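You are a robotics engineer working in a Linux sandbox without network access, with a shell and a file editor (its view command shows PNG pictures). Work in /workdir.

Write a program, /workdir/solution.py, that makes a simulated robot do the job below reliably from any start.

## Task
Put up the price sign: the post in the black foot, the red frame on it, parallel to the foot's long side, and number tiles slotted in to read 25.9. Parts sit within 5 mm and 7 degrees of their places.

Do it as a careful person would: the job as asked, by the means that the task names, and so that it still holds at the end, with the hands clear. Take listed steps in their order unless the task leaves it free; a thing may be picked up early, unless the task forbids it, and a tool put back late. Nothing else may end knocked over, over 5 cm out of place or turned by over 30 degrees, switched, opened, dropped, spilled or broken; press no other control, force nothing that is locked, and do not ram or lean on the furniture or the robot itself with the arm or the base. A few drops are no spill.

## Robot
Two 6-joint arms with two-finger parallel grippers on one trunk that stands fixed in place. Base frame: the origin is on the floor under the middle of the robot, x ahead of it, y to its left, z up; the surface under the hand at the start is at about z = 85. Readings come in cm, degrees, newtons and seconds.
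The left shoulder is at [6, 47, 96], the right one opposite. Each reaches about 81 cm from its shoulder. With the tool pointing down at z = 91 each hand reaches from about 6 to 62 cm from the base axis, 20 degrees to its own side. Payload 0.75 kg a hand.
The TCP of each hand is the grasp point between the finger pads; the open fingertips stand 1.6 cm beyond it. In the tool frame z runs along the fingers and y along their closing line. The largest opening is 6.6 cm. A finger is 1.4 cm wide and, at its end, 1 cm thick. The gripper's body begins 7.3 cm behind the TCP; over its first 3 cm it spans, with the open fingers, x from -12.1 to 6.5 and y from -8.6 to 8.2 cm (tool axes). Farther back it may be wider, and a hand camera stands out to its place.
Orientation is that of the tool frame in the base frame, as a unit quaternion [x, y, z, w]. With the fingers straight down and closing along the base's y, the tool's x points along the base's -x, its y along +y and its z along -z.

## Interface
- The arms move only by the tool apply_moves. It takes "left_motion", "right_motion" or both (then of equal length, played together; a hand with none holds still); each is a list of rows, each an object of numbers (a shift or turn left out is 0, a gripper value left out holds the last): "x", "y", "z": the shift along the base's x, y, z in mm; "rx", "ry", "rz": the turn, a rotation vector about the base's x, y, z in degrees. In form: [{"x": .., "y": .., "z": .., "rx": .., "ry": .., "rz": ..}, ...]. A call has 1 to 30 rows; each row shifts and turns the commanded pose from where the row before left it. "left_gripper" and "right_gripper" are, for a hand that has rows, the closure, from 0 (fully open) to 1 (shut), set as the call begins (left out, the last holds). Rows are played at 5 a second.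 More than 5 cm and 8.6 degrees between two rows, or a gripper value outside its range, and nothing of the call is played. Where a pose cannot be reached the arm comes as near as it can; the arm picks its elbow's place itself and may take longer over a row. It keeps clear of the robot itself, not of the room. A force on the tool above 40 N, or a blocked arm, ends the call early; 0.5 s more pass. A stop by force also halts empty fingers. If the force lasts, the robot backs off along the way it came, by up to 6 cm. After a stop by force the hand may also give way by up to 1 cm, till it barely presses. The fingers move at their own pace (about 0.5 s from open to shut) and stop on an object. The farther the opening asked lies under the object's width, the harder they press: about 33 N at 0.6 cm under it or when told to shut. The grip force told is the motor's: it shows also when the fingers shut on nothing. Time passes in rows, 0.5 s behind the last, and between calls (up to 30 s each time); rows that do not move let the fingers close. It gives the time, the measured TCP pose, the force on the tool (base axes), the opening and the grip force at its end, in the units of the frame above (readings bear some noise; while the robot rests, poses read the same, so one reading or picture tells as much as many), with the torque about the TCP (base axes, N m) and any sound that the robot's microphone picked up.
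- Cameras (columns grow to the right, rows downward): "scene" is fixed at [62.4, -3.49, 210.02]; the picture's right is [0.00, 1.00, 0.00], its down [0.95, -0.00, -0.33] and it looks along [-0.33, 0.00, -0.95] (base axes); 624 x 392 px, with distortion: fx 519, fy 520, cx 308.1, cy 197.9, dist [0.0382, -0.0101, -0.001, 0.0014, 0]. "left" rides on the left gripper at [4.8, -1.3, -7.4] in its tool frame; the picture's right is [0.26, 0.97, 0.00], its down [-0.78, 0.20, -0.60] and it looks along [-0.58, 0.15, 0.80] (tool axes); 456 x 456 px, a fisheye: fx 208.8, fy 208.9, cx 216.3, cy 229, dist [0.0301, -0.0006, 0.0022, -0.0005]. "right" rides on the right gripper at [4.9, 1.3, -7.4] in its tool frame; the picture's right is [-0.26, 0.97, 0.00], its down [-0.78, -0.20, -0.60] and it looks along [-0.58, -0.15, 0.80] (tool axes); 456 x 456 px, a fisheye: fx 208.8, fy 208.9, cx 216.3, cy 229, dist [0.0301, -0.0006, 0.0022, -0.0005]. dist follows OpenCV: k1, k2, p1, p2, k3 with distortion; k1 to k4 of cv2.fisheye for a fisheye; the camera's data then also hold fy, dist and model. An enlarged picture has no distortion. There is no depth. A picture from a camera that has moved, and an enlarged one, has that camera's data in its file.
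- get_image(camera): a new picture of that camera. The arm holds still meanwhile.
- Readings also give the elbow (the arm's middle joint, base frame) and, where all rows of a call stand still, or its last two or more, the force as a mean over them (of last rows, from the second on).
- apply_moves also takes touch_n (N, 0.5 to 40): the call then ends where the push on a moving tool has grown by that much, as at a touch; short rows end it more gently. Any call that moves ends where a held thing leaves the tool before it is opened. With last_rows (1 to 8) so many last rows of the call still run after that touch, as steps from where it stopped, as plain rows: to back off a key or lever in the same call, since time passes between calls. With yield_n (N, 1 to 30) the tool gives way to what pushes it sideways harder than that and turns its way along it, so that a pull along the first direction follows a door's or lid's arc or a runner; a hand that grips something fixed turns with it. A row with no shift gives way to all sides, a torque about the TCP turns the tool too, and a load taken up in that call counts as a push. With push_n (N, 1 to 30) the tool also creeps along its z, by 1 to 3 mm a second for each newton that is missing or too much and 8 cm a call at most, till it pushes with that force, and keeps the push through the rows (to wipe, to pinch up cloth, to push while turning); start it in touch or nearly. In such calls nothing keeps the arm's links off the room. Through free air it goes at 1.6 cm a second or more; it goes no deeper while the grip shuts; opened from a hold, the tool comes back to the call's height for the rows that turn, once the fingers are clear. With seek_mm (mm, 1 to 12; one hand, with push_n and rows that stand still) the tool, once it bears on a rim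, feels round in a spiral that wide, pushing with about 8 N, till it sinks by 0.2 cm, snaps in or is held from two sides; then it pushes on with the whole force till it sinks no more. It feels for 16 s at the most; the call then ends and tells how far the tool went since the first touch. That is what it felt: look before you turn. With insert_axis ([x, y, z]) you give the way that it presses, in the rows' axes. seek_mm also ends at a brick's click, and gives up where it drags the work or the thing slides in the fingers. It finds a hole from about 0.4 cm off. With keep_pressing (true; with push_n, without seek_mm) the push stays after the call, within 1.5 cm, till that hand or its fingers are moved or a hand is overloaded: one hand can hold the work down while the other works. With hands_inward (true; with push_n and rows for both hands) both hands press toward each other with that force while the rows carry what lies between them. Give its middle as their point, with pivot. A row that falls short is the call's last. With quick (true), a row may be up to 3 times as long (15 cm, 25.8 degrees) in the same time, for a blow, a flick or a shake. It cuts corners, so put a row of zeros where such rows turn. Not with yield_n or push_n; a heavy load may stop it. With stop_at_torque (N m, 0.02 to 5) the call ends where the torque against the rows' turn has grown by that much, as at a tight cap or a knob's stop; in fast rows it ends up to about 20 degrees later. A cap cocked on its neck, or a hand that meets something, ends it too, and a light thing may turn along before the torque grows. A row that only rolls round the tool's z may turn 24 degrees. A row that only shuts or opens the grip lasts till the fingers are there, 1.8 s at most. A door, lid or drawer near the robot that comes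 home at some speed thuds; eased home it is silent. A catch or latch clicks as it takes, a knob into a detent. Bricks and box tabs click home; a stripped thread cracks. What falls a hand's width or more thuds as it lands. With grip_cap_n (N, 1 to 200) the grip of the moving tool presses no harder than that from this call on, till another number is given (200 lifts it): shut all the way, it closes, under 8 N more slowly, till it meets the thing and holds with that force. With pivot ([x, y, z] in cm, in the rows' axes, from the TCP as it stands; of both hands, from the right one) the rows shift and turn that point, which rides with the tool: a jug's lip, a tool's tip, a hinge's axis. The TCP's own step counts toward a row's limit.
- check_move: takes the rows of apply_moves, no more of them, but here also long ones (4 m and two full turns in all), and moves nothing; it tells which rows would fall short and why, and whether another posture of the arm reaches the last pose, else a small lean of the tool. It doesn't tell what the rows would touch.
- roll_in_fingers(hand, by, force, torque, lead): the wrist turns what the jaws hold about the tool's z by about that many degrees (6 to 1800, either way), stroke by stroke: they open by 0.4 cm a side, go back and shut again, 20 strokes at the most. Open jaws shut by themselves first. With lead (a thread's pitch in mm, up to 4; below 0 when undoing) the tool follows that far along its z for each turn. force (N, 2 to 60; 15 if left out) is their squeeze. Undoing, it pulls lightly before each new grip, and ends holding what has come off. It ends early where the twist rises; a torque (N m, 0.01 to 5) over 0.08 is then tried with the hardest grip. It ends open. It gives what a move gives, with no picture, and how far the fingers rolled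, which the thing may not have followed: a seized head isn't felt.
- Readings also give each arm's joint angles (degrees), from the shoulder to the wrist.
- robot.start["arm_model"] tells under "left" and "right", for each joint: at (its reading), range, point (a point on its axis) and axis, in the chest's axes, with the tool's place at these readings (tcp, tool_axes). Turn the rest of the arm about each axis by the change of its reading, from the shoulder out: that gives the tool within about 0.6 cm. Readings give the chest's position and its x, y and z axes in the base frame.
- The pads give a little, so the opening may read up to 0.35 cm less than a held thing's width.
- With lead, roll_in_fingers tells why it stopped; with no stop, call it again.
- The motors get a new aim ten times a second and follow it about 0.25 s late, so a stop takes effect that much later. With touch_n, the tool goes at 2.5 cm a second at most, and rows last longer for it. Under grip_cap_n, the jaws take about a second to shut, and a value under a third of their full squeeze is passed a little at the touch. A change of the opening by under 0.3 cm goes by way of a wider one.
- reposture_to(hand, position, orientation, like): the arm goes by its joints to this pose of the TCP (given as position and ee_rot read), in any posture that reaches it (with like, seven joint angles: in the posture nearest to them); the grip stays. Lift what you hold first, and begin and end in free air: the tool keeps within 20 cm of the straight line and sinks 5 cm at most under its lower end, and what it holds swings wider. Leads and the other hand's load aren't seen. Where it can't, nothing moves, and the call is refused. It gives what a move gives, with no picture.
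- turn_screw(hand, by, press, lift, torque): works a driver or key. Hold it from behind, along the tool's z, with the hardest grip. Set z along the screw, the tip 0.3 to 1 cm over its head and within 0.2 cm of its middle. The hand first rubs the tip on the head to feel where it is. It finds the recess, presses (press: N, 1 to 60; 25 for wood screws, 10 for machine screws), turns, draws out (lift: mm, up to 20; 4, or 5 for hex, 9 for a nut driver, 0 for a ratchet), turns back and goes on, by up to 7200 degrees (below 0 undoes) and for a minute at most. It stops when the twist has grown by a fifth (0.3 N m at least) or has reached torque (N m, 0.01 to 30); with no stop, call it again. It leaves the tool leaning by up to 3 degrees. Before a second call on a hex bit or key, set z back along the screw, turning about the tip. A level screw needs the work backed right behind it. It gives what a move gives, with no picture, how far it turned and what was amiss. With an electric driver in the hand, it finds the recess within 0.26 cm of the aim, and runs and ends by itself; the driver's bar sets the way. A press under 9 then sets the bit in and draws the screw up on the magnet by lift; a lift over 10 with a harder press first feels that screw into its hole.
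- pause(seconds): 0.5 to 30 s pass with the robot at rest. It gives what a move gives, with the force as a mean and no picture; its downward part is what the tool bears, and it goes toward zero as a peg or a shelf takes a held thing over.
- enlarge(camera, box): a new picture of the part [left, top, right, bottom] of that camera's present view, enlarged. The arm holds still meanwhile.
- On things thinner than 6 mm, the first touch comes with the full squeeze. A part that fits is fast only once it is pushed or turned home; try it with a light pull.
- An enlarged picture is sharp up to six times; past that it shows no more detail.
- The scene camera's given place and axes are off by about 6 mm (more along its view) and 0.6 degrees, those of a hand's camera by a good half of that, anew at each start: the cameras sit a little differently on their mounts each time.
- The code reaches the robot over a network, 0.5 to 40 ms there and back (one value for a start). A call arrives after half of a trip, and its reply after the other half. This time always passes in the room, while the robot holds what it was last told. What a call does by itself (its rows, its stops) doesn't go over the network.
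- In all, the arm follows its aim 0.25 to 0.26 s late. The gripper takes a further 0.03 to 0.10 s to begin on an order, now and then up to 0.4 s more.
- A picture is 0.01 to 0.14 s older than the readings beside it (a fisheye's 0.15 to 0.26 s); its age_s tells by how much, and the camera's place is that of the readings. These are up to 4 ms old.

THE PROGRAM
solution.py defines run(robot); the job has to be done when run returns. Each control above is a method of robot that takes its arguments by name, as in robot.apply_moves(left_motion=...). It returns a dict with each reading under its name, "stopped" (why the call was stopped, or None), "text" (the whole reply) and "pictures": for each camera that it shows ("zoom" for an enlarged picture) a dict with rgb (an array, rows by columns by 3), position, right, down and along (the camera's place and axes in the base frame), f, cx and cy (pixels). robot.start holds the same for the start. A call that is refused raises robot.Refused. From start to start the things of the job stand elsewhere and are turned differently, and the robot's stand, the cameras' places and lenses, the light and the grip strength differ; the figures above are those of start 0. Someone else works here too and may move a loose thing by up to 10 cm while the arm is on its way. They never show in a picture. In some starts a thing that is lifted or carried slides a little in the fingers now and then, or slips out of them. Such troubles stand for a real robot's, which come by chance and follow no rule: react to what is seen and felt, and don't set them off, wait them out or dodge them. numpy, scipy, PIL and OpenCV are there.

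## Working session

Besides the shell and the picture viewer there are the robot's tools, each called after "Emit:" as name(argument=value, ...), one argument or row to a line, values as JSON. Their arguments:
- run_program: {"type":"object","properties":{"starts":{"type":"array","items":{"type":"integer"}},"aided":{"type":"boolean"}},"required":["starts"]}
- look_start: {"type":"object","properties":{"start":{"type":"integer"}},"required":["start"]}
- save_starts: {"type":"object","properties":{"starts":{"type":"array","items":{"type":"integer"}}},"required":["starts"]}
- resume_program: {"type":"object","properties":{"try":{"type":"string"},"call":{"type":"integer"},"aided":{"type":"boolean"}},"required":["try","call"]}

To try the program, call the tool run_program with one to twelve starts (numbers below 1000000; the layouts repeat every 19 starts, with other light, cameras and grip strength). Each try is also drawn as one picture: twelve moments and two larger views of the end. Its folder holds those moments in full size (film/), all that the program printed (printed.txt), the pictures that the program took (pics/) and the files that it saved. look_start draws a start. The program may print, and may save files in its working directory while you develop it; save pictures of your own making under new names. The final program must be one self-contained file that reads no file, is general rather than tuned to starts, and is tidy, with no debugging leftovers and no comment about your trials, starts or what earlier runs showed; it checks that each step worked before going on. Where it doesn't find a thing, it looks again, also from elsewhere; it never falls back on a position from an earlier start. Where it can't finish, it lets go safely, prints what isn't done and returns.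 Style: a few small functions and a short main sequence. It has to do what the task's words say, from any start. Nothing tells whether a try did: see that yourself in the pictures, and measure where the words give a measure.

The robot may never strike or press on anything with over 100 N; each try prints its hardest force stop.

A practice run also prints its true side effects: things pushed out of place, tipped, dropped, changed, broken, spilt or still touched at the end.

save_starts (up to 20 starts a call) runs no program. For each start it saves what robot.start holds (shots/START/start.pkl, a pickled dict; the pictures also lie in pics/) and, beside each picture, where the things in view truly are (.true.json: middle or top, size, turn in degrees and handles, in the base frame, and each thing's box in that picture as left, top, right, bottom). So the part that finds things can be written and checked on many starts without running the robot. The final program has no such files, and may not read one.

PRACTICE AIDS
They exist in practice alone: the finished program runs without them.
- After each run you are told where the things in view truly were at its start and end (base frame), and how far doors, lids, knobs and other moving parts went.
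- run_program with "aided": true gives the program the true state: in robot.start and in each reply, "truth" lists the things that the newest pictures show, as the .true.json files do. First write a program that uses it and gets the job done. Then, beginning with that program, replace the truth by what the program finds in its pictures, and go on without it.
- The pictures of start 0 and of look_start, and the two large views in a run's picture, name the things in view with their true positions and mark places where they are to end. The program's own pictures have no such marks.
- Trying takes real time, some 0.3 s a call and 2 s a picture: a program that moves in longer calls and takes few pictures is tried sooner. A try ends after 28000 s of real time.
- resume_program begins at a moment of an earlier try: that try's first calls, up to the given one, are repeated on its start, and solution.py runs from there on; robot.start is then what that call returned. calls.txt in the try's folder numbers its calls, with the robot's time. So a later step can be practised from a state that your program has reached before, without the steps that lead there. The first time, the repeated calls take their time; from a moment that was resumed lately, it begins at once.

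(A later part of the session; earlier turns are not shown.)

```bash
cd /workdir && cat src/a_geometry.py src/b_parts.py src/c_vision.py
```

```text
"""Put up the price sign: the post in the foot, the frame on the post, then the tiles that read 25.9.

The parts are found by fitting their shapes to the edges in the pictures. One hand carries a part while the other
hand's camera watches it over its seat; every step is checked by a look and taken again if it did not work.
"""
import contextlib
import itertools

import cv2
import numpy as np
from scipy.linalg import block_diag
from scipy.spatial import ConvexHull
from scipy.spatial.transform import Rotation


# ---------------------------------------------------------------- poses (4 x 4 matrices, cm and degrees)

def shift(x=0.0, y=0.0, z=0.0):
    pose = np.eye(4)
    pose[:3, 3] = x, y, z
    return pose


def turn(x=0.0, y=0.0, z=0.0):
    """The pose of a rotation vector."""
    pose = np.eye(4)
    pose[:3, :3] = cv2.Rodrigues(np.radians([x, y, z]))[0]
    return pose


def from_vector(vector):
    return shift(*vector[:3]) @ turn(*vector[3:])


def to_vector(pose):
    return np.r_[pose[:3, 3], Rotation.from_matrix(pose[:3, :3]).as_rotvec(degrees=True)]


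def inverse(pose):
    return np.linalg.inv(pose)


def apply(pose, points):
    return np.asarray(points, float) @ pose[:3, :3].T + pose[:3, 3]


def wrap(angle):
    return (angle + 180.0) % 360.0 - 180.0


def bearing(vector):
    return np.degrees(np.arctan2(vector[1], vector[0]))


def yaw_of(pose):
    return bearing(pose[:3, 0])


def unit(vectors):
    return vectors / (np.linalg.norm(vectors, axis=-1, keepdims=True) + 1e-12)


# ---------------------------------------------------------------- shapes

class Shape:
    """A union of convex solids, with its faces' planes and with points along its edges.

    colour is the way in which the logarithm of its red, green and blue differs from what lies round it.
    The rough solids take up room and hide things, but their edges are not looked for.
    """

    def __init__(self, solids, colour, rough=(), creases=True):
        self.colour, self.creases = np.array(colour, float), creases
        self.solids = [np.array(corners, float) for corners in [*solids, *rough]]
        self.corners = np.vstack(self.solids)
        self.planes = np.tile([0.0, 0.0, 1.0, -1e3], (len(self.solids), 12, 1))
        samples, first = [], 0
        for index, corners in enumerate(self.solids):
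            planes = ConvexHull(corners).equations
            planes = planes[np.unique(planes.round(4) + 0.0, axis=0, return_index=True)[1]]
            self.planes[index, :len(planes)] = planes
            on = np.abs(corners @ planes[:, :3].T + planes[:, 3]) < 1e-3
            for a, b in itertools.combinations(range(len(corners)), 2):
                length = np.linalg.norm(corners[a] - corners[b])
                if index < len(solids) and (on[a] & on[b]).sum() >= 2 and length > 0.05:
                    count = int(np.ceil(length / 0.15))
                    samples += [(first + a, first + b, (k + 0.5) / count) for k in range(count)]
            first += len(corners)
        self.a, self.b, self.share = (np.array(column) for column in zip(*samples))
        span = self.corners[self.b] - self.corners[self.a]
        self.points = self.corners[self.a] + self.share[:, None] * span
        self.tangents = unit(span)


def block(x, y, z, bevel=(0, 0, 0, 0), rise=0.0):
    """A box over the ranges x, y, z; over the last rise its four sides lean in by bevel."""
    corners = list(itertools.product(x, y, (z[0], z[1] - rise)))
    if rise:
        corners += itertools.product((x[0] + bevel[0], x[1] - bevel[1]), (y[0] + bevel[2], y[1] - bevel[3]), [z[1]])
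    return corners


def socket(x, y, inner, outer, z, mouth, rise):
    """Four walls round a hole at x, y (half sizes inner and outer) that widens by mouth over the last rise."""
    rings = [(inner, z[0]), (outer, z[0]), (inner, z[1] - rise), (np.add(inner, mouth), z[1]), (outer, z[1])]
    signs = [(1, 1), (-1, 1), (-1, -1), (1, -1), (1, 1)]
    return [[(x + sx * half[0], y + sy * half[1], height) for half, height in rings for sx, sy in signs[k:k + 2]]
            for k in range(4)]


class Body:
    """A shape (or a bare frame of reference) that rides on its parent; home, if set, is its likeliest pose."""

    def __init__(self, name, shape=None, parent=None, pose=None, home=None):
        self.name, self.shape, self.parent, self.home = name, shape, parent, home
        self.pose = np.eye(4) if pose is None else pose

    @property
    def world(self):
        return self.pose if self.parent is None else self.parent.world @ self.pose

    @property
    def root(self):
        return self if self.parent is None else self.parent.root

    def ride_on(self, parent):
        self.pose = self.world if parent is None else inverse(parent.world) @ self.world
        self.parent = parent

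    def rides_on(self, bodies):
        return self in bodies or (self.parent is not None and self.parent.rides_on(bodies))


def poses_of(bodies):
    return {body: (body.parent, body.pose, body.home) for body in bodies}


def restore(poses):
    for body, state in poses.items():
        body.parent, body.pose, body.home = state


def corners_of(bodies, margin=0.0):
    corners = np.vstack([apply(body.world, body.shape.corners) for body in bodies])
    return around(corners, margin)


def around(points, margin):
    return (np.atleast_2d(points)[:, None] + margin * np.vstack([np.eye(3), -np.eye(3)])).reshape(-1, 3)


# ---------------------------------------------------------------- the parts (origin under the middle, front towards -y)

BENCH = 85.0
RED, YELLOW, DARK, PLAIN = (1, -1, 0), (0, 1, -1), (-1 / 3, -1 / 3, -1 / 3), (0, 0, 0)
SLOTS = (-3.3, 1.11, 6.21)
POCKETS = [(x, y) for y in (-2.8, 2.8) for x in (-4.3, 1.9, 8.1)]
POST_POCKET = (-9.9, 0.0)


def frame_solids():
    """The bar, the back, and the ribs and front lips between the slots."""
    solids = [block((-8.8, 8.8), (-1.19, 1.19), (0, 3)),
              block((-8.8, 8.8), (0.235, 0.6), (3, 7.7), (0, 0, 0.19, 0), 0.3)]
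    ribs, lips = ([-8.8, *(x + end * half for x in SLOTS for end in (-1, 1)), 8.8] for half in (2.04, 1.74))
    for k in range(4):
        solids.append(block(ribs[2 * k:2 * k + 2], (-0.235, 0.235), (3, 7.39),
                            (0.13 * (k > 0), 0.13 * (k < 3), 0, 0), 0.17))
        solids.append(block(lips[2 * k:2 * k + 2], (-0.55, -0.235), (3, 7.39), (0, 0, 0, 0.14), 0.2))
    return solids


def holder_solids():
    """The plate and the pockets of the tiles and of the post."""
    pockets = [(x, y, 2.5, 0.76) for x, y in POCKETS] + [(*POST_POCKET, 1.38, 1.38)]
    return [block((-11.85, 11.85), (-4.6, 4.6), (0.12, 0.6))] + [
        block((x - a, x + a), (y - b, y + b), (0.6, 2.4)) for x, y, a, b in pockets]


def finger_solid(start, end):
    """The stretch of a finger between two distances from its tip; its pad lies at y = 0."""
    return [(side * x, y, 1.6 - d) for d in (start, end) for side in (-1, 1)
            for x, y in ((0.5 + 0.302 * d, 0.072 * d), (0.475 + 0.194 * d, 0.09 + 0.46 * d))]


FOOT = Shape([[(x * (6.43 - inset), y * (4.93 - inset), z) for inset, z in ((0.23, 0), (0, 0.42), (0, 1.15))
               for x in (-1, 1) for y in (-1, 1)],
              *socket(0, 0, (0.88, 0.88), (1.355, 1.355), (1.15, 3.8), 0.475, 0.48)], DARK)
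POST = Shape([block((-0.8, 0.8), (-0.8, 0.8), (0, 11), (0.15,) * 4, 0.15)], PLAIN)
FRAME = Shape(frame_solids(), RED)
TILE = Shape([block((-2, 2), (-0.2, 0.2), (0, 6.6))], YELLOW)
HOLDER = Shape(holder_solids(), PLAIN)
FINGER = Shape([finger_solid(0, 4)], DARK, creases=False,
               rough=[finger_solid(4, 6), block((-3.2, 3.2), (0.4, 2.5), (-7.3, -4.4))])
PALM = Shape([block((-12.1, 3.5), (-8.6, 8.6), (-12, -7.3)), block((3, 6.8), (-3.6, 3.6), (-11, -6.4)),
              block((-4.5, 4.5), (-4.5, 4.5), (-24, -12))], DARK)
LYING = {FRAME: shift(0, 1.5, 1.19) @ turn(x=90),  # how the parts rest on the bench once they have fallen over
         POST: shift(-5.5, 0, 0.8) @ turn(z=90) @ turn(x=90)}


def lies(part):
    return part.world[2, 2] < 0.7


def gap_between(one, other):
    """About how far two bodies are apart (below 0 where they overlap)."""
    gap = np.inf
    for a, b in ((one, other), (other, one)):
        points = apply(inverse(b.world) @ a.world, np.vstack([a.shape.corners, a.shape.points[::3]]))
        outside = np.maximum(b.shape.corners.min(axis=0) - points, points - b.shape.corners.max(axis=0)).max(axis=1)
        near = points[outside < outside.min() + 4]
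        if outside.min() > 6:
            return outside.min()
        planes = b.shape.planes
        gap = min(gap, (planes[..., :3] @ near.T + planes[..., 3:]).max(axis=1).min())
    return gap


# ---------------------------------------------------------------- fitting shapes to pictures

class Picture:
    """A picture with its lens; camera is the Body whose axes are the picture's right, down and along."""

    def __init__(self, data, camera):
        self.data, self.camera = data, camera
        self.rgb = np.asarray(data["rgb"])
        self.size = np.array(self.rgb.shape[1::-1])
        self.focal = np.array([data["f"], data.get("fy", data["f"])])
        self.centre = np.array([data["cx"], data["cy"]])

    def project(self, points):
        """Pixels of points that are given in the camera's axes."""
        model, k = self.data.get("model"), self.data.get("dist")
        if model == "fisheye":
            angle = np.arctan2(np.hypot(points[:, 0], points[:, 1]), points[:, 2])
            flat = unit(points[:, :2]) * (angle * np.polyval([*k[::-1], 1], angle ** 2))[:, None]
        else:
            flat = points[:, :2] / np.maximum(points[:, 2:], 1e-3)
            if model == "radial":
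                r2 = np.minimum((flat ** 2).sum(axis=1, keepdims=True), 2.0)
                skew = np.array([k[3], k[2]])
                flat = flat * (np.polyval([k[4], k[1], k[0], 1], r2) + 2 * (flat @ skew)[:, None]) + r2 * skew
        return flat * self.focal + self.centre

    def pixels(self, world_points):
        return self.project(apply(inverse(self.camera.world), np.atleast_2d(world_points)))

    def shows(self, pixels, margin=2):
        inside = ((pixels > margin) & (pixels < self.size - 1 - margin)).all(axis=1)
        if self.data.get("model") == "fisheye":
            inside &= np.linalg.norm(pixels - self.centre, axis=1) < 1.08 * self.focal[0] - margin
        return inside

    def shades(self, pixels, blur=0.0):
        """The logarithm of the colour at an array (rows, columns, 2) of pixels."""
        image = self.rgb.astype(np.float32)
        image = cv2.GaussianBlur(image, (0, 0), blur) if blur > 0.5 else image
        pixels = pixels.astype(np.float32)
        return np.log(8 + cv2.remap(image, pixels[..., 0], pixels[..., 1], cv2.INTER_LINEAR,
                                    borderMode=cv2.BORDER_REPLICATE))


def cast(camera, bodies, rays):
    """Distance, body number (-1 for none) and face normal where rays from the camera first hit."""
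    depth, which, normal = np.full(len(rays), np.inf), np.full(len(rays), -1), np.zeros((len(rays), 3))
    for number, body in enumerate(bodies):
        seen_from = inverse(body.world) @ camera.world
        eye, local = seen_from[:3, 3], rays @ seen_from[:3, :3].T
        for corners, planes in zip(body.shape.solids, body.shape.planes):
            middle = corners.mean(axis=0)
            near = np.flatnonzero(((middle - eye) ** 2).sum() - (local @ (middle - eye)) ** 2
                                  < ((corners - middle) ** 2).sum(axis=1).max())
            slope = local[near] @ planes[:, :3].T + 1e-12
            reach = -(planes[:, :3] @ eye + planes[:, 3]) / slope
            entries = np.where(slope < 0, reach, -np.inf)
            entry = entries.max(axis=1)
            hit = (entry > 0) & (entry < np.where(slope > 0, reach, np.inf).min(axis=1)) & (entry < depth[near])
            depth[near[hit]], which[near[hit]] = entry[hit], number
            normal[near[hit]] = planes[entries[hit].argmax(axis=1), :3]
    return depth, which, normal


class Edges:
    """The edge points of some bodies that a picture should show, given all bodies that may hide them."""

    def __init__(self, picture, bodies, hiding):
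        self.picture, self.bodies = picture, bodies
        view = inverse(picture.camera.world)
        parts = [self.candidates(number, view @ body.world) for number, body in enumerate(bodies)]
        owner, index, points, tangents = (np.concatenate(column) for column in zip(*parts))
        across = unit(np.cross(points, tangents))
        distance = np.linalg.norm(points, axis=1)
        rays = np.vstack([unit(points) + across * pixels / picture.focal[0] for pixels in (0, -0.7, 0.7, -4.2, 4.2)])
        everything = bodies + [body for body in hiding if body not in bodies]
        depth, which, normal = (np.array(np.split(column, 5))
                                for column in cast(picture.camera, everything, unit(rays)))
        crease = (normal[1] * normal[2]).sum(axis=1) < 0.95
        gap = np.abs(np.minimum(depth[1], 1e3) - np.minimum(depth[2], 1e3)) > 0.5
        inner = (crease | gap) & np.array([body.shape.creases for body in bodies])[owner]
        crowded = ((which[3:] != owner) & (depth[3:] < distance - 1)).any(axis=0)  # by a nearer body's outline
        keep = ((depth[0] > distance - 0.03) & ((which[1] == owner) | (which[2] == owner))
                & ((which[1] != which[2]) | inner) & ~crowded)
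        colours = np.array([body.shape.colour for body in everything] + [np.zeros(3)])
        self.owner, self.index = owner[keep], index[keep]
        self.contrast = (colours[which[2]] - colours[which[1]])[keep]
        self.outline = (which[1] != which[2])[keep]
        points, tangents, across = points[keep], tangents[keep], across[keep]
        self.start = picture.project(points)
        self.along = unit(picture.project(points + 0.01 * tangents) - self.start)
        self.normal = self.along[:, ::-1] * [-1, 1]
        self.normal *= np.sign(((picture.project(points + 0.01 * across) - self.start) * self.normal)
                               .sum(axis=1, keepdims=True))

    def candidates(self, number, pose):
        """A body's edge points within the picture, thinned to about one in six pixels of each edge."""
        shape = self.bodies[number].shape
        points = apply(pose, shape.points)
        pixels = self.picture.project(points)
        index = np.flatnonzero(self.picture.shows(pixels) & (points[:, 2] > 1))
        cell = (pixels[index] // 6) @ [1, 200] + 4e4 * (shape.a[index] * 1e3 + shape.b[index])
        index = index[np.unique(cell, return_index=True)[1]]
        return np.full(len(index), number), index, points[index], shape.tangents[index] @ pose[:3, :3].T

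    def offsets(self):
        """How far the edges have moved along their normals since they were sampled, in pixels."""
        view, points = inverse(self.picture.camera.world), np.zeros((len(self.owner), 3))
        for number, body in enumerate(self.bodies):
            own = self.owner == number
            points[own] = apply(view @ body.world, body.shape.points[self.index[own]])
        return ((self.picture.project(points) - self.start) * self.normal).sum(axis=1)

    def evidence(self, step):
        """For each point, how much the picture looks like its edge at the offsets step * STEPS, 0 to 1."""
        if not len(self.owner):
            return np.zeros((0, len(STEPS)))
        reach = step * np.arange(STEPS[0] - 2, STEPS[-1] + 3)
        line = self.start[:, None] + reach[:, None] * self.normal[:, None]
        shades = np.mean([self.picture.shades(line + k * self.along[:, None], 0.6 * step) for k in (-2, 0, 2)], axis=0)
        change = (shades[:, 4:] + shades[:, 3:-1] - shades[:, 1:-3] - shades[:, :-4]) / 2
        known = np.abs(self.contrast).sum(axis=1) > 0
        signed = np.maximum((change * self.contrast[:, None]).sum(axis=2), 0)
        plain = np.linalg.norm(change, axis=2) * np.where(self.outline | (step < 1), 1.0, 0.3)[:, None]
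        strength = np.where(known[:, None], signed, plain)
        visible = self.picture.shows(line[:, 2:-2].reshape(-1, 2), step).reshape(strength.shape)
        return visible * strength / (strength + 0.25)


STEPS = np.arange(-16, 17)


def nearest_peaks(evidence, expected, width):
    """The place (in steps) and strength of each row's best peak near its expected place."""
    inner = evidence[:, 1:-1]
    peak = (inner > evidence[:, :-2]) & (inner >= evidence[:, 2:])
    best = 1 + (peak * inner ** 2 * np.exp(-0.5 * ((STEPS[1:-1] - expected[:, None]) / width) ** 2)).argmax(axis=1)
    rows = np.arange(len(best))
    before, top, after = (evidence[rows, best + k] for k in (-1, 0, 1))
    fraction = np.clip(0.5 * (after - before) / (2 * top - before - after + 1e-9), -0.5, 0.5)
    return STEPS[best] + fraction, top * peak[rows, best - 1]


def best_guess(evidence, slopes, trials=3000):
    """The change (in units of the priors) that lays most edges on evidence, by narrowing random search."""
    random, centre = np.random.default_rng(0), np.zeros(slopes.shape[1])
    rows = random.permutation(len(slopes))[:400]
    table = np.pad(evidence[rows] ** 2, ((0, 0), (1, 1)))
    for spread in (1.3, 0.5, 0.2):
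        guesses = np.vstack([centre, centre + spread * random.normal(size=(trials, len(centre)))])
        columns = np.clip(np.rint(guesses @ slopes[rows].T).astype(int) - STEPS[0] + 1, 0, table.shape[1] - 1)
        score = table[np.arange(len(rows)), columns].mean(axis=1) - 0.002 * (guesses ** 2).sum(axis=1)
        centre = guesses[score.argmax()]
    return centre


def fit(pictures, bodies, free, hiding=(), search=True, scatter=None):
    """Move the free bodies till the edges of the given bodies lie on those in the pictures.

    free maps a body to the uncertainty of its pose in its own axes: a covariance, or six spreads (0 for what is fixed).
    With scatter (a random generator) the fit starts from anywhere within that uncertainty.
    """
    anchors = {body: body.pose if body.home is None else body.home for body in free}
    basis = block_diag(*(np.linalg.cholesky(d) if np.ndim(d) == 2 else np.diag(d) for d in free.values()))
    basis = basis[:, basis.any(axis=0)]

    def place(state):
        for body, part in zip(free, (basis @ state).reshape(-1, 6)):
            body.pose = anchors[body] @ from_vector(part)

    size = basis.shape[1]
    state = np.linalg.pinv(basis) @ np.concatenate([to_vector(inverse(anchors[body]) @ body.pose) for body in free])
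    state, step = state + (scatter.normal(size=size) if scatter else 0), None
    place(state)
    for level in range(6):
        edges = [Edges(picture, bodies, hiding) for picture in pictures]
        slopes = []
        for nudge in 0.01 * np.eye(size):
            place(state + nudge)
            slopes.append(np.concatenate([edge.offsets() for edge in edges]) / 0.01)
        slopes = np.array(slopes).T
        moving = np.linalg.norm(slopes, axis=1) > 1e-3
        if moving.sum() < 10:
            break
        slopes = slopes[moving]
        last = step is not None and step <= 0.5
        if step is None:
            step = np.clip(np.linalg.norm(slopes, axis=1).mean() / 5, 0.5, 9) if search else 1.5
        else:
            step = max(step / 2.5, 0.5)
        evidence, slopes = np.vstack([edge.evidence(step) for edge in edges])[moving], slopes / step
        change = best_guess(evidence, slopes) if search and level == 0 else np.zeros(size)
        for width in (3.0, 2.5, 2.0, 2.0):
            expected = slopes @ change
            found, strength = nearest_peaks(evidence, expected, width)
            weight = 0.5 * strength ** 2 / (1 + ((found - expected) / (0.6 * width)) ** 2) ** 2
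            change = np.linalg.solve((slopes.T * weight) @ slopes + np.eye(size),
                                     (slopes.T * weight) @ found - state)
        state = state + change
        place(state)
        if last:
            break
    place(state)


def agreement(pictures, bodies, hiding=(), inner=False):
    """The share of the bodies' outlines (and inner edges) that the pictures show where they are thought to be."""
    hits = []
    for picture in pictures:
        edges = Edges(picture, bodies, hiding)
        step = max(0.6, 0.04 * picture.focal[0] / np.linalg.norm((bodies[0].world - picture.camera.world)[:3, 3]))
        found, strength = nearest_peaks(edges.evidence(step), np.zeros(len(edges.owner)), 3.0)
        hits += list(((np.abs(found) < 2.5) & (strength > 0.2))[edges.outline | inner])
    return sum(hits) / max(len(hits), 20)


def best_fit(pictures, bodies, free, hiding, tries=6, landmarks=()):
    """Fit from one start after another till the pictures agree well; keep the best and tell its agreement.

    The second start is where the landmarks, if there are any, put the free bodies.
    """
    start, found, random = poses_of(free), [], np.random.default_rng(0)
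    for attempt in range(tries):
        restore(start)
        if attempt == 1 and landmarks:
            fit(pictures, landmarks, free, hiding)
        fit(pictures, bodies, free, hiding, search=attempt > bool(landmarks), scatter=random if attempt > 1 else None)
        found.append((np.mean([agreement(pictures, bodies, hiding, inner) for inner in (False, True)]), poses_of(free)))
        if found[-1][0] > 0.93:
            break
    keep_best(found)
    return agreement(pictures, bodies, hiding)


def keep_best(found):
    """Of pairs of an agreement and poses, take up the poses with the best agreement, and tell it."""
    share, poses = max(found, key=lambda pair: pair[0])
    restore(poses)
    return share
```

```bash
cd /workdir && cat src/d_arm.py src/e_find.py
```

```text
# ---------------------------------------------------------------- the arms

UPPER_ARM, FOREARM, WRIST_TO_TCP, FULL_OPENING = 30.58, 30.0, 20.0, 6.6
LIMITS = np.array([[-170, -80, 18, -171, 5, -171], [170, 79, 160, 171, 121, 171]])
FRICTION = np.array([0.3, 0.65, 0.4, 0.2, 0.25, 0.3])  # degrees by which friction holds each joint back
ERRORS = np.array([1.2, 0.6, 0.6, 3.5, 2, 2.5] + [0.7, 0.7, 0.3] + [0.2, 0.2, 0.3, 0.4, 0.4, 0.4])  # joints, base, tool
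SCATTER = np.array([0.3, 0.3, 0.3, 0.6, 0.6, 0.6])  # what those errors leave unexplained
EASE = (1, 0.8, 0.6, 0.42, 0.28, 0.17, 0.09, 0.04, 0.01, 0, 0)
TRAVEL_HEIGHT = 107.5


class Trouble(Exception):
    """A step did not work."""


def tool(heading, tilt):
    """Fingers down, raised by tilt towards the heading; the camera is on the side that they point away from."""
    return turn(z=heading) @ turn(y=180 - tilt)


def forward(joints):
    """The tool's pose from the shoulder, for swing, lean and elbow, then the wrist's roll, bend and spin."""
    swing, lean, elbow, roll, bend, spin = joints
    return (turn(z=swing) @ turn(y=lean) @ shift(z=UPPER_ARM) @ turn(y=elbow) @ shift(z=FOREARM)
            @ turn(z=roll) @ turn(y=bend) @ turn(z=spin) @ shift(z=WRIST_TO_TCP))


def wrist_of(poses):
    return poses[..., :3, 3] - WRIST_TO_TCP * poses[..., :3, 2]


def backward(poses, least_elbow=0.0):
    """The joint angles for one or many tool poses from the shoulder; the arm points at what is too far for it."""
    x, y, z = wrist_of(poses).T
    cosine = (x * x + y * y + z * z - UPPER_ARM ** 2 - FOREARM ** 2) / (2 * UPPER_ARM * FOREARM)
    elbow = np.arccos(np.clip(cosine, -1, np.cos(np.radians(least_elbow))))
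    lean = np.arctan2(np.hypot(x, y), z) - np.arctan2(FOREARM * np.sin(elbow), UPPER_ARM + FOREARM * np.cos(elbow))
    swing = np.arctan2(y, x)
    m = Rotation.from_euler("ZY", np.stack([swing, lean + elbow], -1)).inv().as_matrix() @ poses[..., :3, :3]
    return np.degrees(np.stack([swing, lean, elbow, np.arctan2(m[..., 1, 2], m[..., 0, 2]),
                                np.arccos(np.clip(m[..., 2, 2], -1, 1)), np.arctan2(m[..., 2, 1], -m[..., 2, 0])], -1))


def finger_poses(opening):
    return [shift(x=0.3) @ turn(z=angle) @ shift(y=max(opening, 0.0) / 2) for angle in (0, 180)]


def misfit(pose, goal):
    """How far a pose is from a goal, in cm; height counts less, and a degree as 0.05 cm."""
    return np.linalg.norm(np.r_[(pose - goal)[:3, 3] * [1, 1, 0.3], 0.05 * to_vector(inverse(goal) @ pose)[3:]])


def camera_pose(data):
    pose = shift(*data["position"])
    pose[:3, :3] = Rotation.from_matrix(np.array([data["right"], data["down"], data["along"]]).T).as_matrix()
    return pose


def zoom_box(picture, points):
    """The box of a whole picture whose enlargement shows the points."""
    local = apply(inverse(picture.camera.world), points)
    flat = np.clip(local[:, :2] / np.maximum(local[:, 2:], 0.1), -1.7, 1.7)
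    half = max(np.ptp(flat, axis=0).max() / 2, picture.size[0] / picture.focal[0] / 12)
    middle = (flat.min(axis=0) + flat.max(axis=0)) / 2
    pixels = picture.project(np.array([[*(middle + half * np.array(signs)), 1]
                                       for signs in itertools.product((-1, 1), (-1, 1))]))
    low = np.clip([pixels[:2, 0].max(), pixels[::2, 1].max()], 0, picture.size - 30)
    high = np.clip([pixels[2:, 0].min(), pixels[1::2, 1].min()], low + 30, picture.size)
    return [int(value) for value in (*low, *high)]


class Camera(Body):
    """A camera whose place, on its parent, can be corrected by fitting."""

    def __init__(self, robot, name, parent=None):
        super().__init__(name, pose=camera_pose(robot.start["pictures"][name]))
        self.ride_on(parent)
        self.robot, self.first = robot, Picture(robot.start["pictures"][name], self)

    def whole(self):
        return Picture(self.robot.get_image(camera=self.name)["pictures"][self.name], self)

    def zoom(self, points):
        return Picture(self.robot.enlarge(camera=self.name, box=zoom_box(self.first, points))["pictures"]["zoom"], self)


class Arm:
    """An arm that learns the errors of its readings.

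    model is the tool as the joints and the learnt errors give it, hand is the tool as the camera last found it,
    and grip carries what is held.
    """

    def __init__(self, robot, side):
        self.robot, self.side = robot, side
        self.shoulder = shift(6, 47 if side == "left" else -47, 96)
        self.model = Body("model")
        self.hand = Body("hand", PALM, self.model, home=np.eye(4))
        self.grip = Body("grip", None, self.hand)
        self.fingers = [Body("finger", FINGER, self.hand) for _ in range(2)]
        self.bodies, self.held, self.width = [self.hand, *self.fingers], None, 0.0
        self.forget()
        self.read(robot.start)
        self.aims, self.way = self.joints, np.zeros(6)
        self.camera = Camera(robot, side, self.hand)

    def read(self, reply):
        pose = shift(*reply[self.side + "_position"])
        pose[:3, :3] = Rotation.from_quat(reply[self.side + "_ee_rot"]).as_matrix()
        self.joints, self.opening = backward(inverse(self.shoulder) @ pose), reply[self.side + "_gripper_width"]
        self.model.pose = self.pose_at(self.joints, self.errors)
        for finger, finger_pose in zip(self.fingers, finger_poses(self.opening)):
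            finger.pose = finger_pose

    def pose_at(self, joints, errors):
        return shift(*errors[6:9]) @ self.shoulder @ forward(joints + errors[:6]) @ from_vector(errors[9:])

    def from_shoulder(self, poses):
        return (inverse(shift(*self.errors[6:9]) @ self.shoulder) @ np.asarray(poses)
                @ inverse(from_vector(self.errors[9:]) @ self.hand.pose))

    def joints_for(self, poses):
        return backward(self.from_shoulder(poses), LIMITS[0, 2] + 4) - self.errors[:6]

    def slopes(self):
        """How the hand moves, in its own axes, with each of the errors."""
        return np.array([to_vector(inverse(self.model.pose) @ self.pose_at(self.joints, self.errors + nudge)) / 0.01
                         for nudge in 0.01 * np.eye(len(ERRORS))]).T

    def doubt(self):
        """The covariance of the hand's pose, in its own axes."""
        slopes = self.slopes()
        return slopes @ self.covariance @ slopes.T + np.diag(SCATTER ** 2)

    def learn(self):
        """Put what the camera has found, if it has looked, down to the errors (a Kalman step)."""
        miss, slopes = to_vector(self.hand.pose), self.slopes()
        if miss.any():
            gain = self.covariance @ slopes.T @ inverse(self.doubt())
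            self.errors = self.errors + gain @ miss
            self.covariance = self.covariance - gain @ slopes @ self.covariance
            self.model.pose, self.hand.pose = self.pose_at(self.joints, self.errors), np.eye(4)

    def forget(self):
        """Take nothing as known about the errors."""
        self.errors, self.covariance, self.hand.pose = np.zeros(len(ERRORS)), np.diag(ERRORS ** 2), np.eye(4)

    def strain(self, poses):
        """0 for hand poses that are easy, 1 at the edge of what the arm does well."""
        span = np.linalg.norm(wrist_of(self.from_shoulder(poses)), axis=-1)
        swing, lean, _, roll, bend, spin = self.joints_for(poses).T
        return np.max([0 * span, (span - 50) / 8.3, (32 - span) / 10, (lean - 60) / 17, (35 - bend) / 20,
                       (bend - 100) / 18.5, (np.abs(roll) - 110) / 55, (np.abs(spin) - 130) / 35,
                       (np.abs(swing) - 75) / 20], axis=0)

    def play(self, path, stride=4.0):
        """Lead the joints' aims along a path and let the arm come to rest."""
        rows = []
        for aims in np.clip(path, *LIMITS):
            start, end = forward(self.aims), forward(aims)
            step = np.r_[(end - start)[:3, 3], to_vector(end @ inverse(start))[3:]]
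            count = int(max(np.linalg.norm(step[:3]) / stride, np.linalg.norm(step[3:]) / 8)) + 1
            row = np.r_[10 * step[:3], step[3:]] / count
            rows += [dict(zip(("x", "y", "z", "rx", "ry", "rz"), row.tolist()))] * count
            self.aims, self.way = aims, np.clip(self.way + wrap(aims - self.aims) / FRICTION, -1, 1)
        rows += [{"x": 0.0}] * 2
        for first in range(0, len(rows), 30):
            if reason := self.send(motion=rows[first:first + 30]):
                raise Trouble(f"the {self.side} arm stopped: {reason}")

    def send(self, **orders):
        """Give the arm its orders; tell why it stopped, if it did."""
        reply = self.robot.apply_moves(**{f"{self.side}_{name}": order for name, order in orders.items()})
        self.read(reply)
        reason = reply["stopped"] or ("out of reach" if "out of reach" in reply["text"] else None)
        if reason:
            self.aims = self.joints
        return reason

    def rest(self):
        """Wait till the arm has stopped creeping."""
        for _ in range(8):
            before = self.model.pose
            self.read(self.robot.pause(seconds=0.5))
            if np.linalg.norm((self.model.pose - before)[:3, 3]) < 0.06:
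                break

    def set_opening(self, opening):
        self.send(motion=[{"x": 0.0}] * 3, gripper=float(np.clip(1 - opening / FULL_OPENING, 0, 1)))

    def grips_well(self):
        """Whether the fingers stand as far apart as the part is wide, less the pads' give."""
        return abs(self.opening - self.width + 0.1) < 0.25

    def raised(self, joints):
        """The joint angles that lift hand and load clear of everything, drawn in as far as the reach asks."""
        corners = apply(inverse(self.hand.world), corners_of(self.bodies + ([self.held] if self.held else [])))
        for _ in range(2):
            pose = self.pose_at(joints, self.errors) @ self.hand.pose
            pose = shift(z=max(0.0, TRAVEL_HEIGHT - apply(pose, corners)[:, 2].min())) @ pose
            wrist = wrist_of(self.from_shoulder(pose))
            excess = max(0.0, np.hypot(*wrist[:2]) - np.sqrt(max(58.5 ** 2 - wrist[2] ** 2, 400)))
            change = wrap(self.joints_for(shift(*(-excess * unit(wrist[:2]))) @ pose) - joints)
            joints = np.clip(joints + change, LIMITS[0] + 2, LIMITS[1] - 2)
        return joints

    def route(self, goal):
        """The joint angles along a way to the goal that leads over everything, with the wrist going straight."""
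        ends = self.raised(self.joints), self.raised(self.joints_for(goal))
        way = np.linspace(*ends, int(np.abs(ends[1] - ends[0]).max() / 5) + 2)
        for joints, wrist in zip(way, np.linspace(*(wrist_of(forward(end)) for end in ends), len(way))):
            joints[:3] = backward(shift(*wrist) @ shift(z=WRIST_TO_TCP))[:3]
        return [*map(self.raised, way), self.joints_for(goal)]

    def travel(self, goal):
        self.learn()
        self.play(self.route(goal), stride=2.0 if self.held else 4.0)

    def lead(self, way):
        """By how much the joints' aims have to lead them once they move the given way."""
        return wrap(self.aims - self.joints) + (way - self.way) * FRICTION

    def come_down(self, goal, rise=1.0, within=0.2, tries=8):
        """Come down on a goal nearby from rise above it, again and again till it is met.

        Each joint takes a run-up the same way, so friction holds it back alike and a miss can be added to its aim.
        """
        path = self.joints_for([shift(z=rise * part) @ goal for part in EASE])
        way = np.where(wrap(path[-1] - path[0]) < 0, -1, 1)
        run_up = [path[0] - part * way * (2 * FRICTION + 0.4) for part in (1, 1, 0.6, 0.3)]
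        lead, gap = self.lead(way), np.inf
        for _ in range(tries):
            self.lift(max(0.0, goal[2, 3] + rise - self.hand.world[2, 3]), stride=1.0)
            self.play(np.vstack([run_up, path]) + lead, stride=2.0)
            if misfit(self.hand.world, goal) < within:
                break
            last, gap = gap, np.linalg.norm((self.hand.world - goal)[:3, 3])
            if (self.hand.world - goal)[2, 3] > 1.5 or gap > max(0.7, 0.7 * last):
                raise Trouble(f"something is in the way of the {self.side} hand")
            lead += 0.8 * wrap(path[-1] - self.joints)

    def follow(self, poses):
        """Lead the hand from where it is through the poses; joints that turn back first take up their friction."""
        path = self.joints_for([self.hand.world, *poses])
        change = wrap(path[:3][-1] - path[0])
        self.play(path + self.lead(np.where(np.abs(change) > 0.1, np.sign(change), self.way)))

    def lift(self, height, stride=0.5):
        """Move the hand straight up, or down."""
        count = int(np.ceil(abs(height) / stride))
        if count:
            self.follow([shift(z=height * (k + 1) / count) @ self.hand.world for k in range(count)])

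    def sink(self, height):
        """Lower the hand till something stops it, about height below, and take the pressure off; tell what is left."""
        floor, lag = self.hand.world[2, 3] - height, 0.0
        while height > -0.6 and lag < 1.8:
            step, start = np.clip(height + 0.1, 0.4, 1.2), height
            self.lift(-step, stride=0.25)
            height = self.hand.world[2, 3] - floor
            lag += step - (start - height)
            if start - height < 0.15 and (lag > 0.8 or height < 0.3):
                break
        self.play([backward(shift(z=max(lag, 0.0)) @ forward(self.aims))])
        return height


# ---------------------------------------------------------------- finding parts on the bench

CELL = 0.4
AREA = np.stack(np.meshgrid(np.arange(10, 80, CELL), np.arange(-60, 55, CELL), indexing="ij"), -1)


def from_above(picture, height):
    """The logarithmic colours of the AREA's cells, for things of that height."""
    pixels = picture.pixels(np.c_[AREA.reshape(-1, 2), np.full(AREA[..., 0].size, BENCH + height)])
    return picture.shades(pixels.reshape(AREA.shape))


def bare_patch(picture, corners):
    """The least and the greatest x and y between which the bench is bare round the parts' corners."""
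    low, high, shades = corners[:, :2].min(axis=0), corners[:, :2].max(axis=0), from_above(picture, 0)
    warmth, light, among = shades[..., 0] - shades[..., 2], shades.sum(axis=2), (AREA > low) & (AREA < high)
    bright = among.all(axis=2) & (light > np.median(light[among.all(axis=2)]))
    covered = np.abs(warmth - np.median(warmth[bright])) > 0.13
    for axis, places in enumerate((AREA[:, 0, 0], AREA[0, :, 1])):
        blocked = places[np.average(covered, axis=1 - axis, weights=among[..., 1 - axis]) > 0.25]
        low[axis] = max(blocked[blocked < low[axis] - 1.5], default=low[axis])
        high[axis] = min(blocked[blocked > high[axis] + 3 * axis], default=high[axis])
    return low, high


def likeness(shades, colour):
    """How much logarithmic colours look red, yellow, grey or black beside those of the bench, 0 to 1."""
    light = shades.sum(axis=-1)
    red, green, blue = np.moveaxis(shades - np.median(shades[light > np.median(light)], axis=0), -1, 0)
    if np.allclose(colour, RED):
        return np.clip((red - green - 0.2) / 0.4, 0, 1)
    if np.allclose(colour, YELLOW):
        return np.clip((2.5 * green - 1.5 * red - blue) / 0.6, 0, 1)
    if np.allclose(colour, PLAIN):
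        return np.clip((blue - red) / 0.3, 0, 1)
    return np.clip((blue - 2 * red - 0.3) / 0.6, 0, 1) * (red - green < 0.2)


def likely_pose(picture, root, bodies, rest, bare):
    """The best place on the bench for root in that resting pose, by its colour and those of the bodies on it."""
    layers = []
    for shape, middle in {FOOT: 1.0, FRAME: 3.5, TILE: 5.0, POST: 1.6}.items():
        corners = np.array([apply(rest @ inverse(root.world) @ body.world, shape.corners)
                            for body in bodies if body.shape is shape])
        if len(corners) and (shape is not POST or root.shape is POST):
            height = min(corners[..., 2].min() + middle, corners[..., 2].max())
            layer = likeness(from_above(picture, height), shape.colour)
            layers.append((cv2.GaussianBlur(layer, (0, 0), 0.8), corners))
    yaws = np.arange(0, 360, 4)
    scores = np.zeros((len(yaws), *AREA.shape[:2]))
    for score, yaw in zip(scores, yaws):
        for layer, corners in layers:
            inside = np.zeros((81, 81), np.uint8)
            for outline in np.rint(apply(turn(z=yaw), corners)[..., 1::-1] / CELL + 40).astype(np.int32):
                cv2.fillConvexPoly(inside, cv2.convexHull(outline), 1)
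            ring = (cv2.distanceTransform(1 - inside, cv2.DIST_L2, 3) < 2 / CELL) & (inside == 0)
            score += cv2.filter2D(layer, -1, inside / inside.sum() - ring / ring.sum())
    if bare:
        scores -= 0.3 * ((AREA < bare[0]) | (AREA > bare[1])).any(axis=2)
    turned, row, column = np.unravel_index(scores.argmax(), scores.shape)
    return shift(*AREA[row, column], BENCH) @ turn(z=yaws[turned]) @ rest


PRICE = "259"
DIGITS = {"2": "00 3c 7e 66 66 66 0e 0c 1c 38 30 70 7e 7e",  # rows of eight dots
          "5": "00 7e 7e 60 60 7e 6e 06 06 66 66 7e 7e 3c",
          "9": "00 3c 7e 66 66 66 76 7e 36 06 66 76 7e 3c"}


def front_patch(picture, body, x, y, z, size):
    """The logarithmic colours on a rectangle of a body's front, as seen from the front."""
    xs, zs = np.meshgrid(np.linspace(*x, size[0]), np.linspace(*z[::-1], size[1]))
    pixels = picture.pixels(apply(body.world, np.c_[xs.ravel(), np.full(xs.size, y), zs.ravel()]))
    return picture.shades(pixels.reshape(*xs.shape, 2))


def resemblance(picture, tile, digit):
    """How well the front of a tile matches a digit, up to 1."""
    dots = np.unpackbits(np.frombuffer(bytes.fromhex(DIGITS[digit]), np.uint8)).reshape(-1, 8)
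    pattern = cv2.resize(dots.astype(np.float32), (25, 42))
    ink = -front_patch(picture, tile, (-1.5, 1.5), -0.2, (1.8, 6.5), (31, 48))[..., :2].mean(axis=2)
    return cv2.matchTemplate(ink, pattern, cv2.TM_CCOEFF_NORMED).max()


def shows_yen(picture, frame):
    """Whether the yellow currency sign is seen at one of the frame's ends."""
    red, green, blue = np.moveaxis(front_patch(picture, frame, (-8.4, 8.4), 0, (3.4, 7.2), (120, 28)), -1, 0)
    yellow = (green - blue > 0.45) & (red - green < 0.45)
    return max(yellow[:, :20].mean(), yellow[:, -20:].mean()) > 0.08
```

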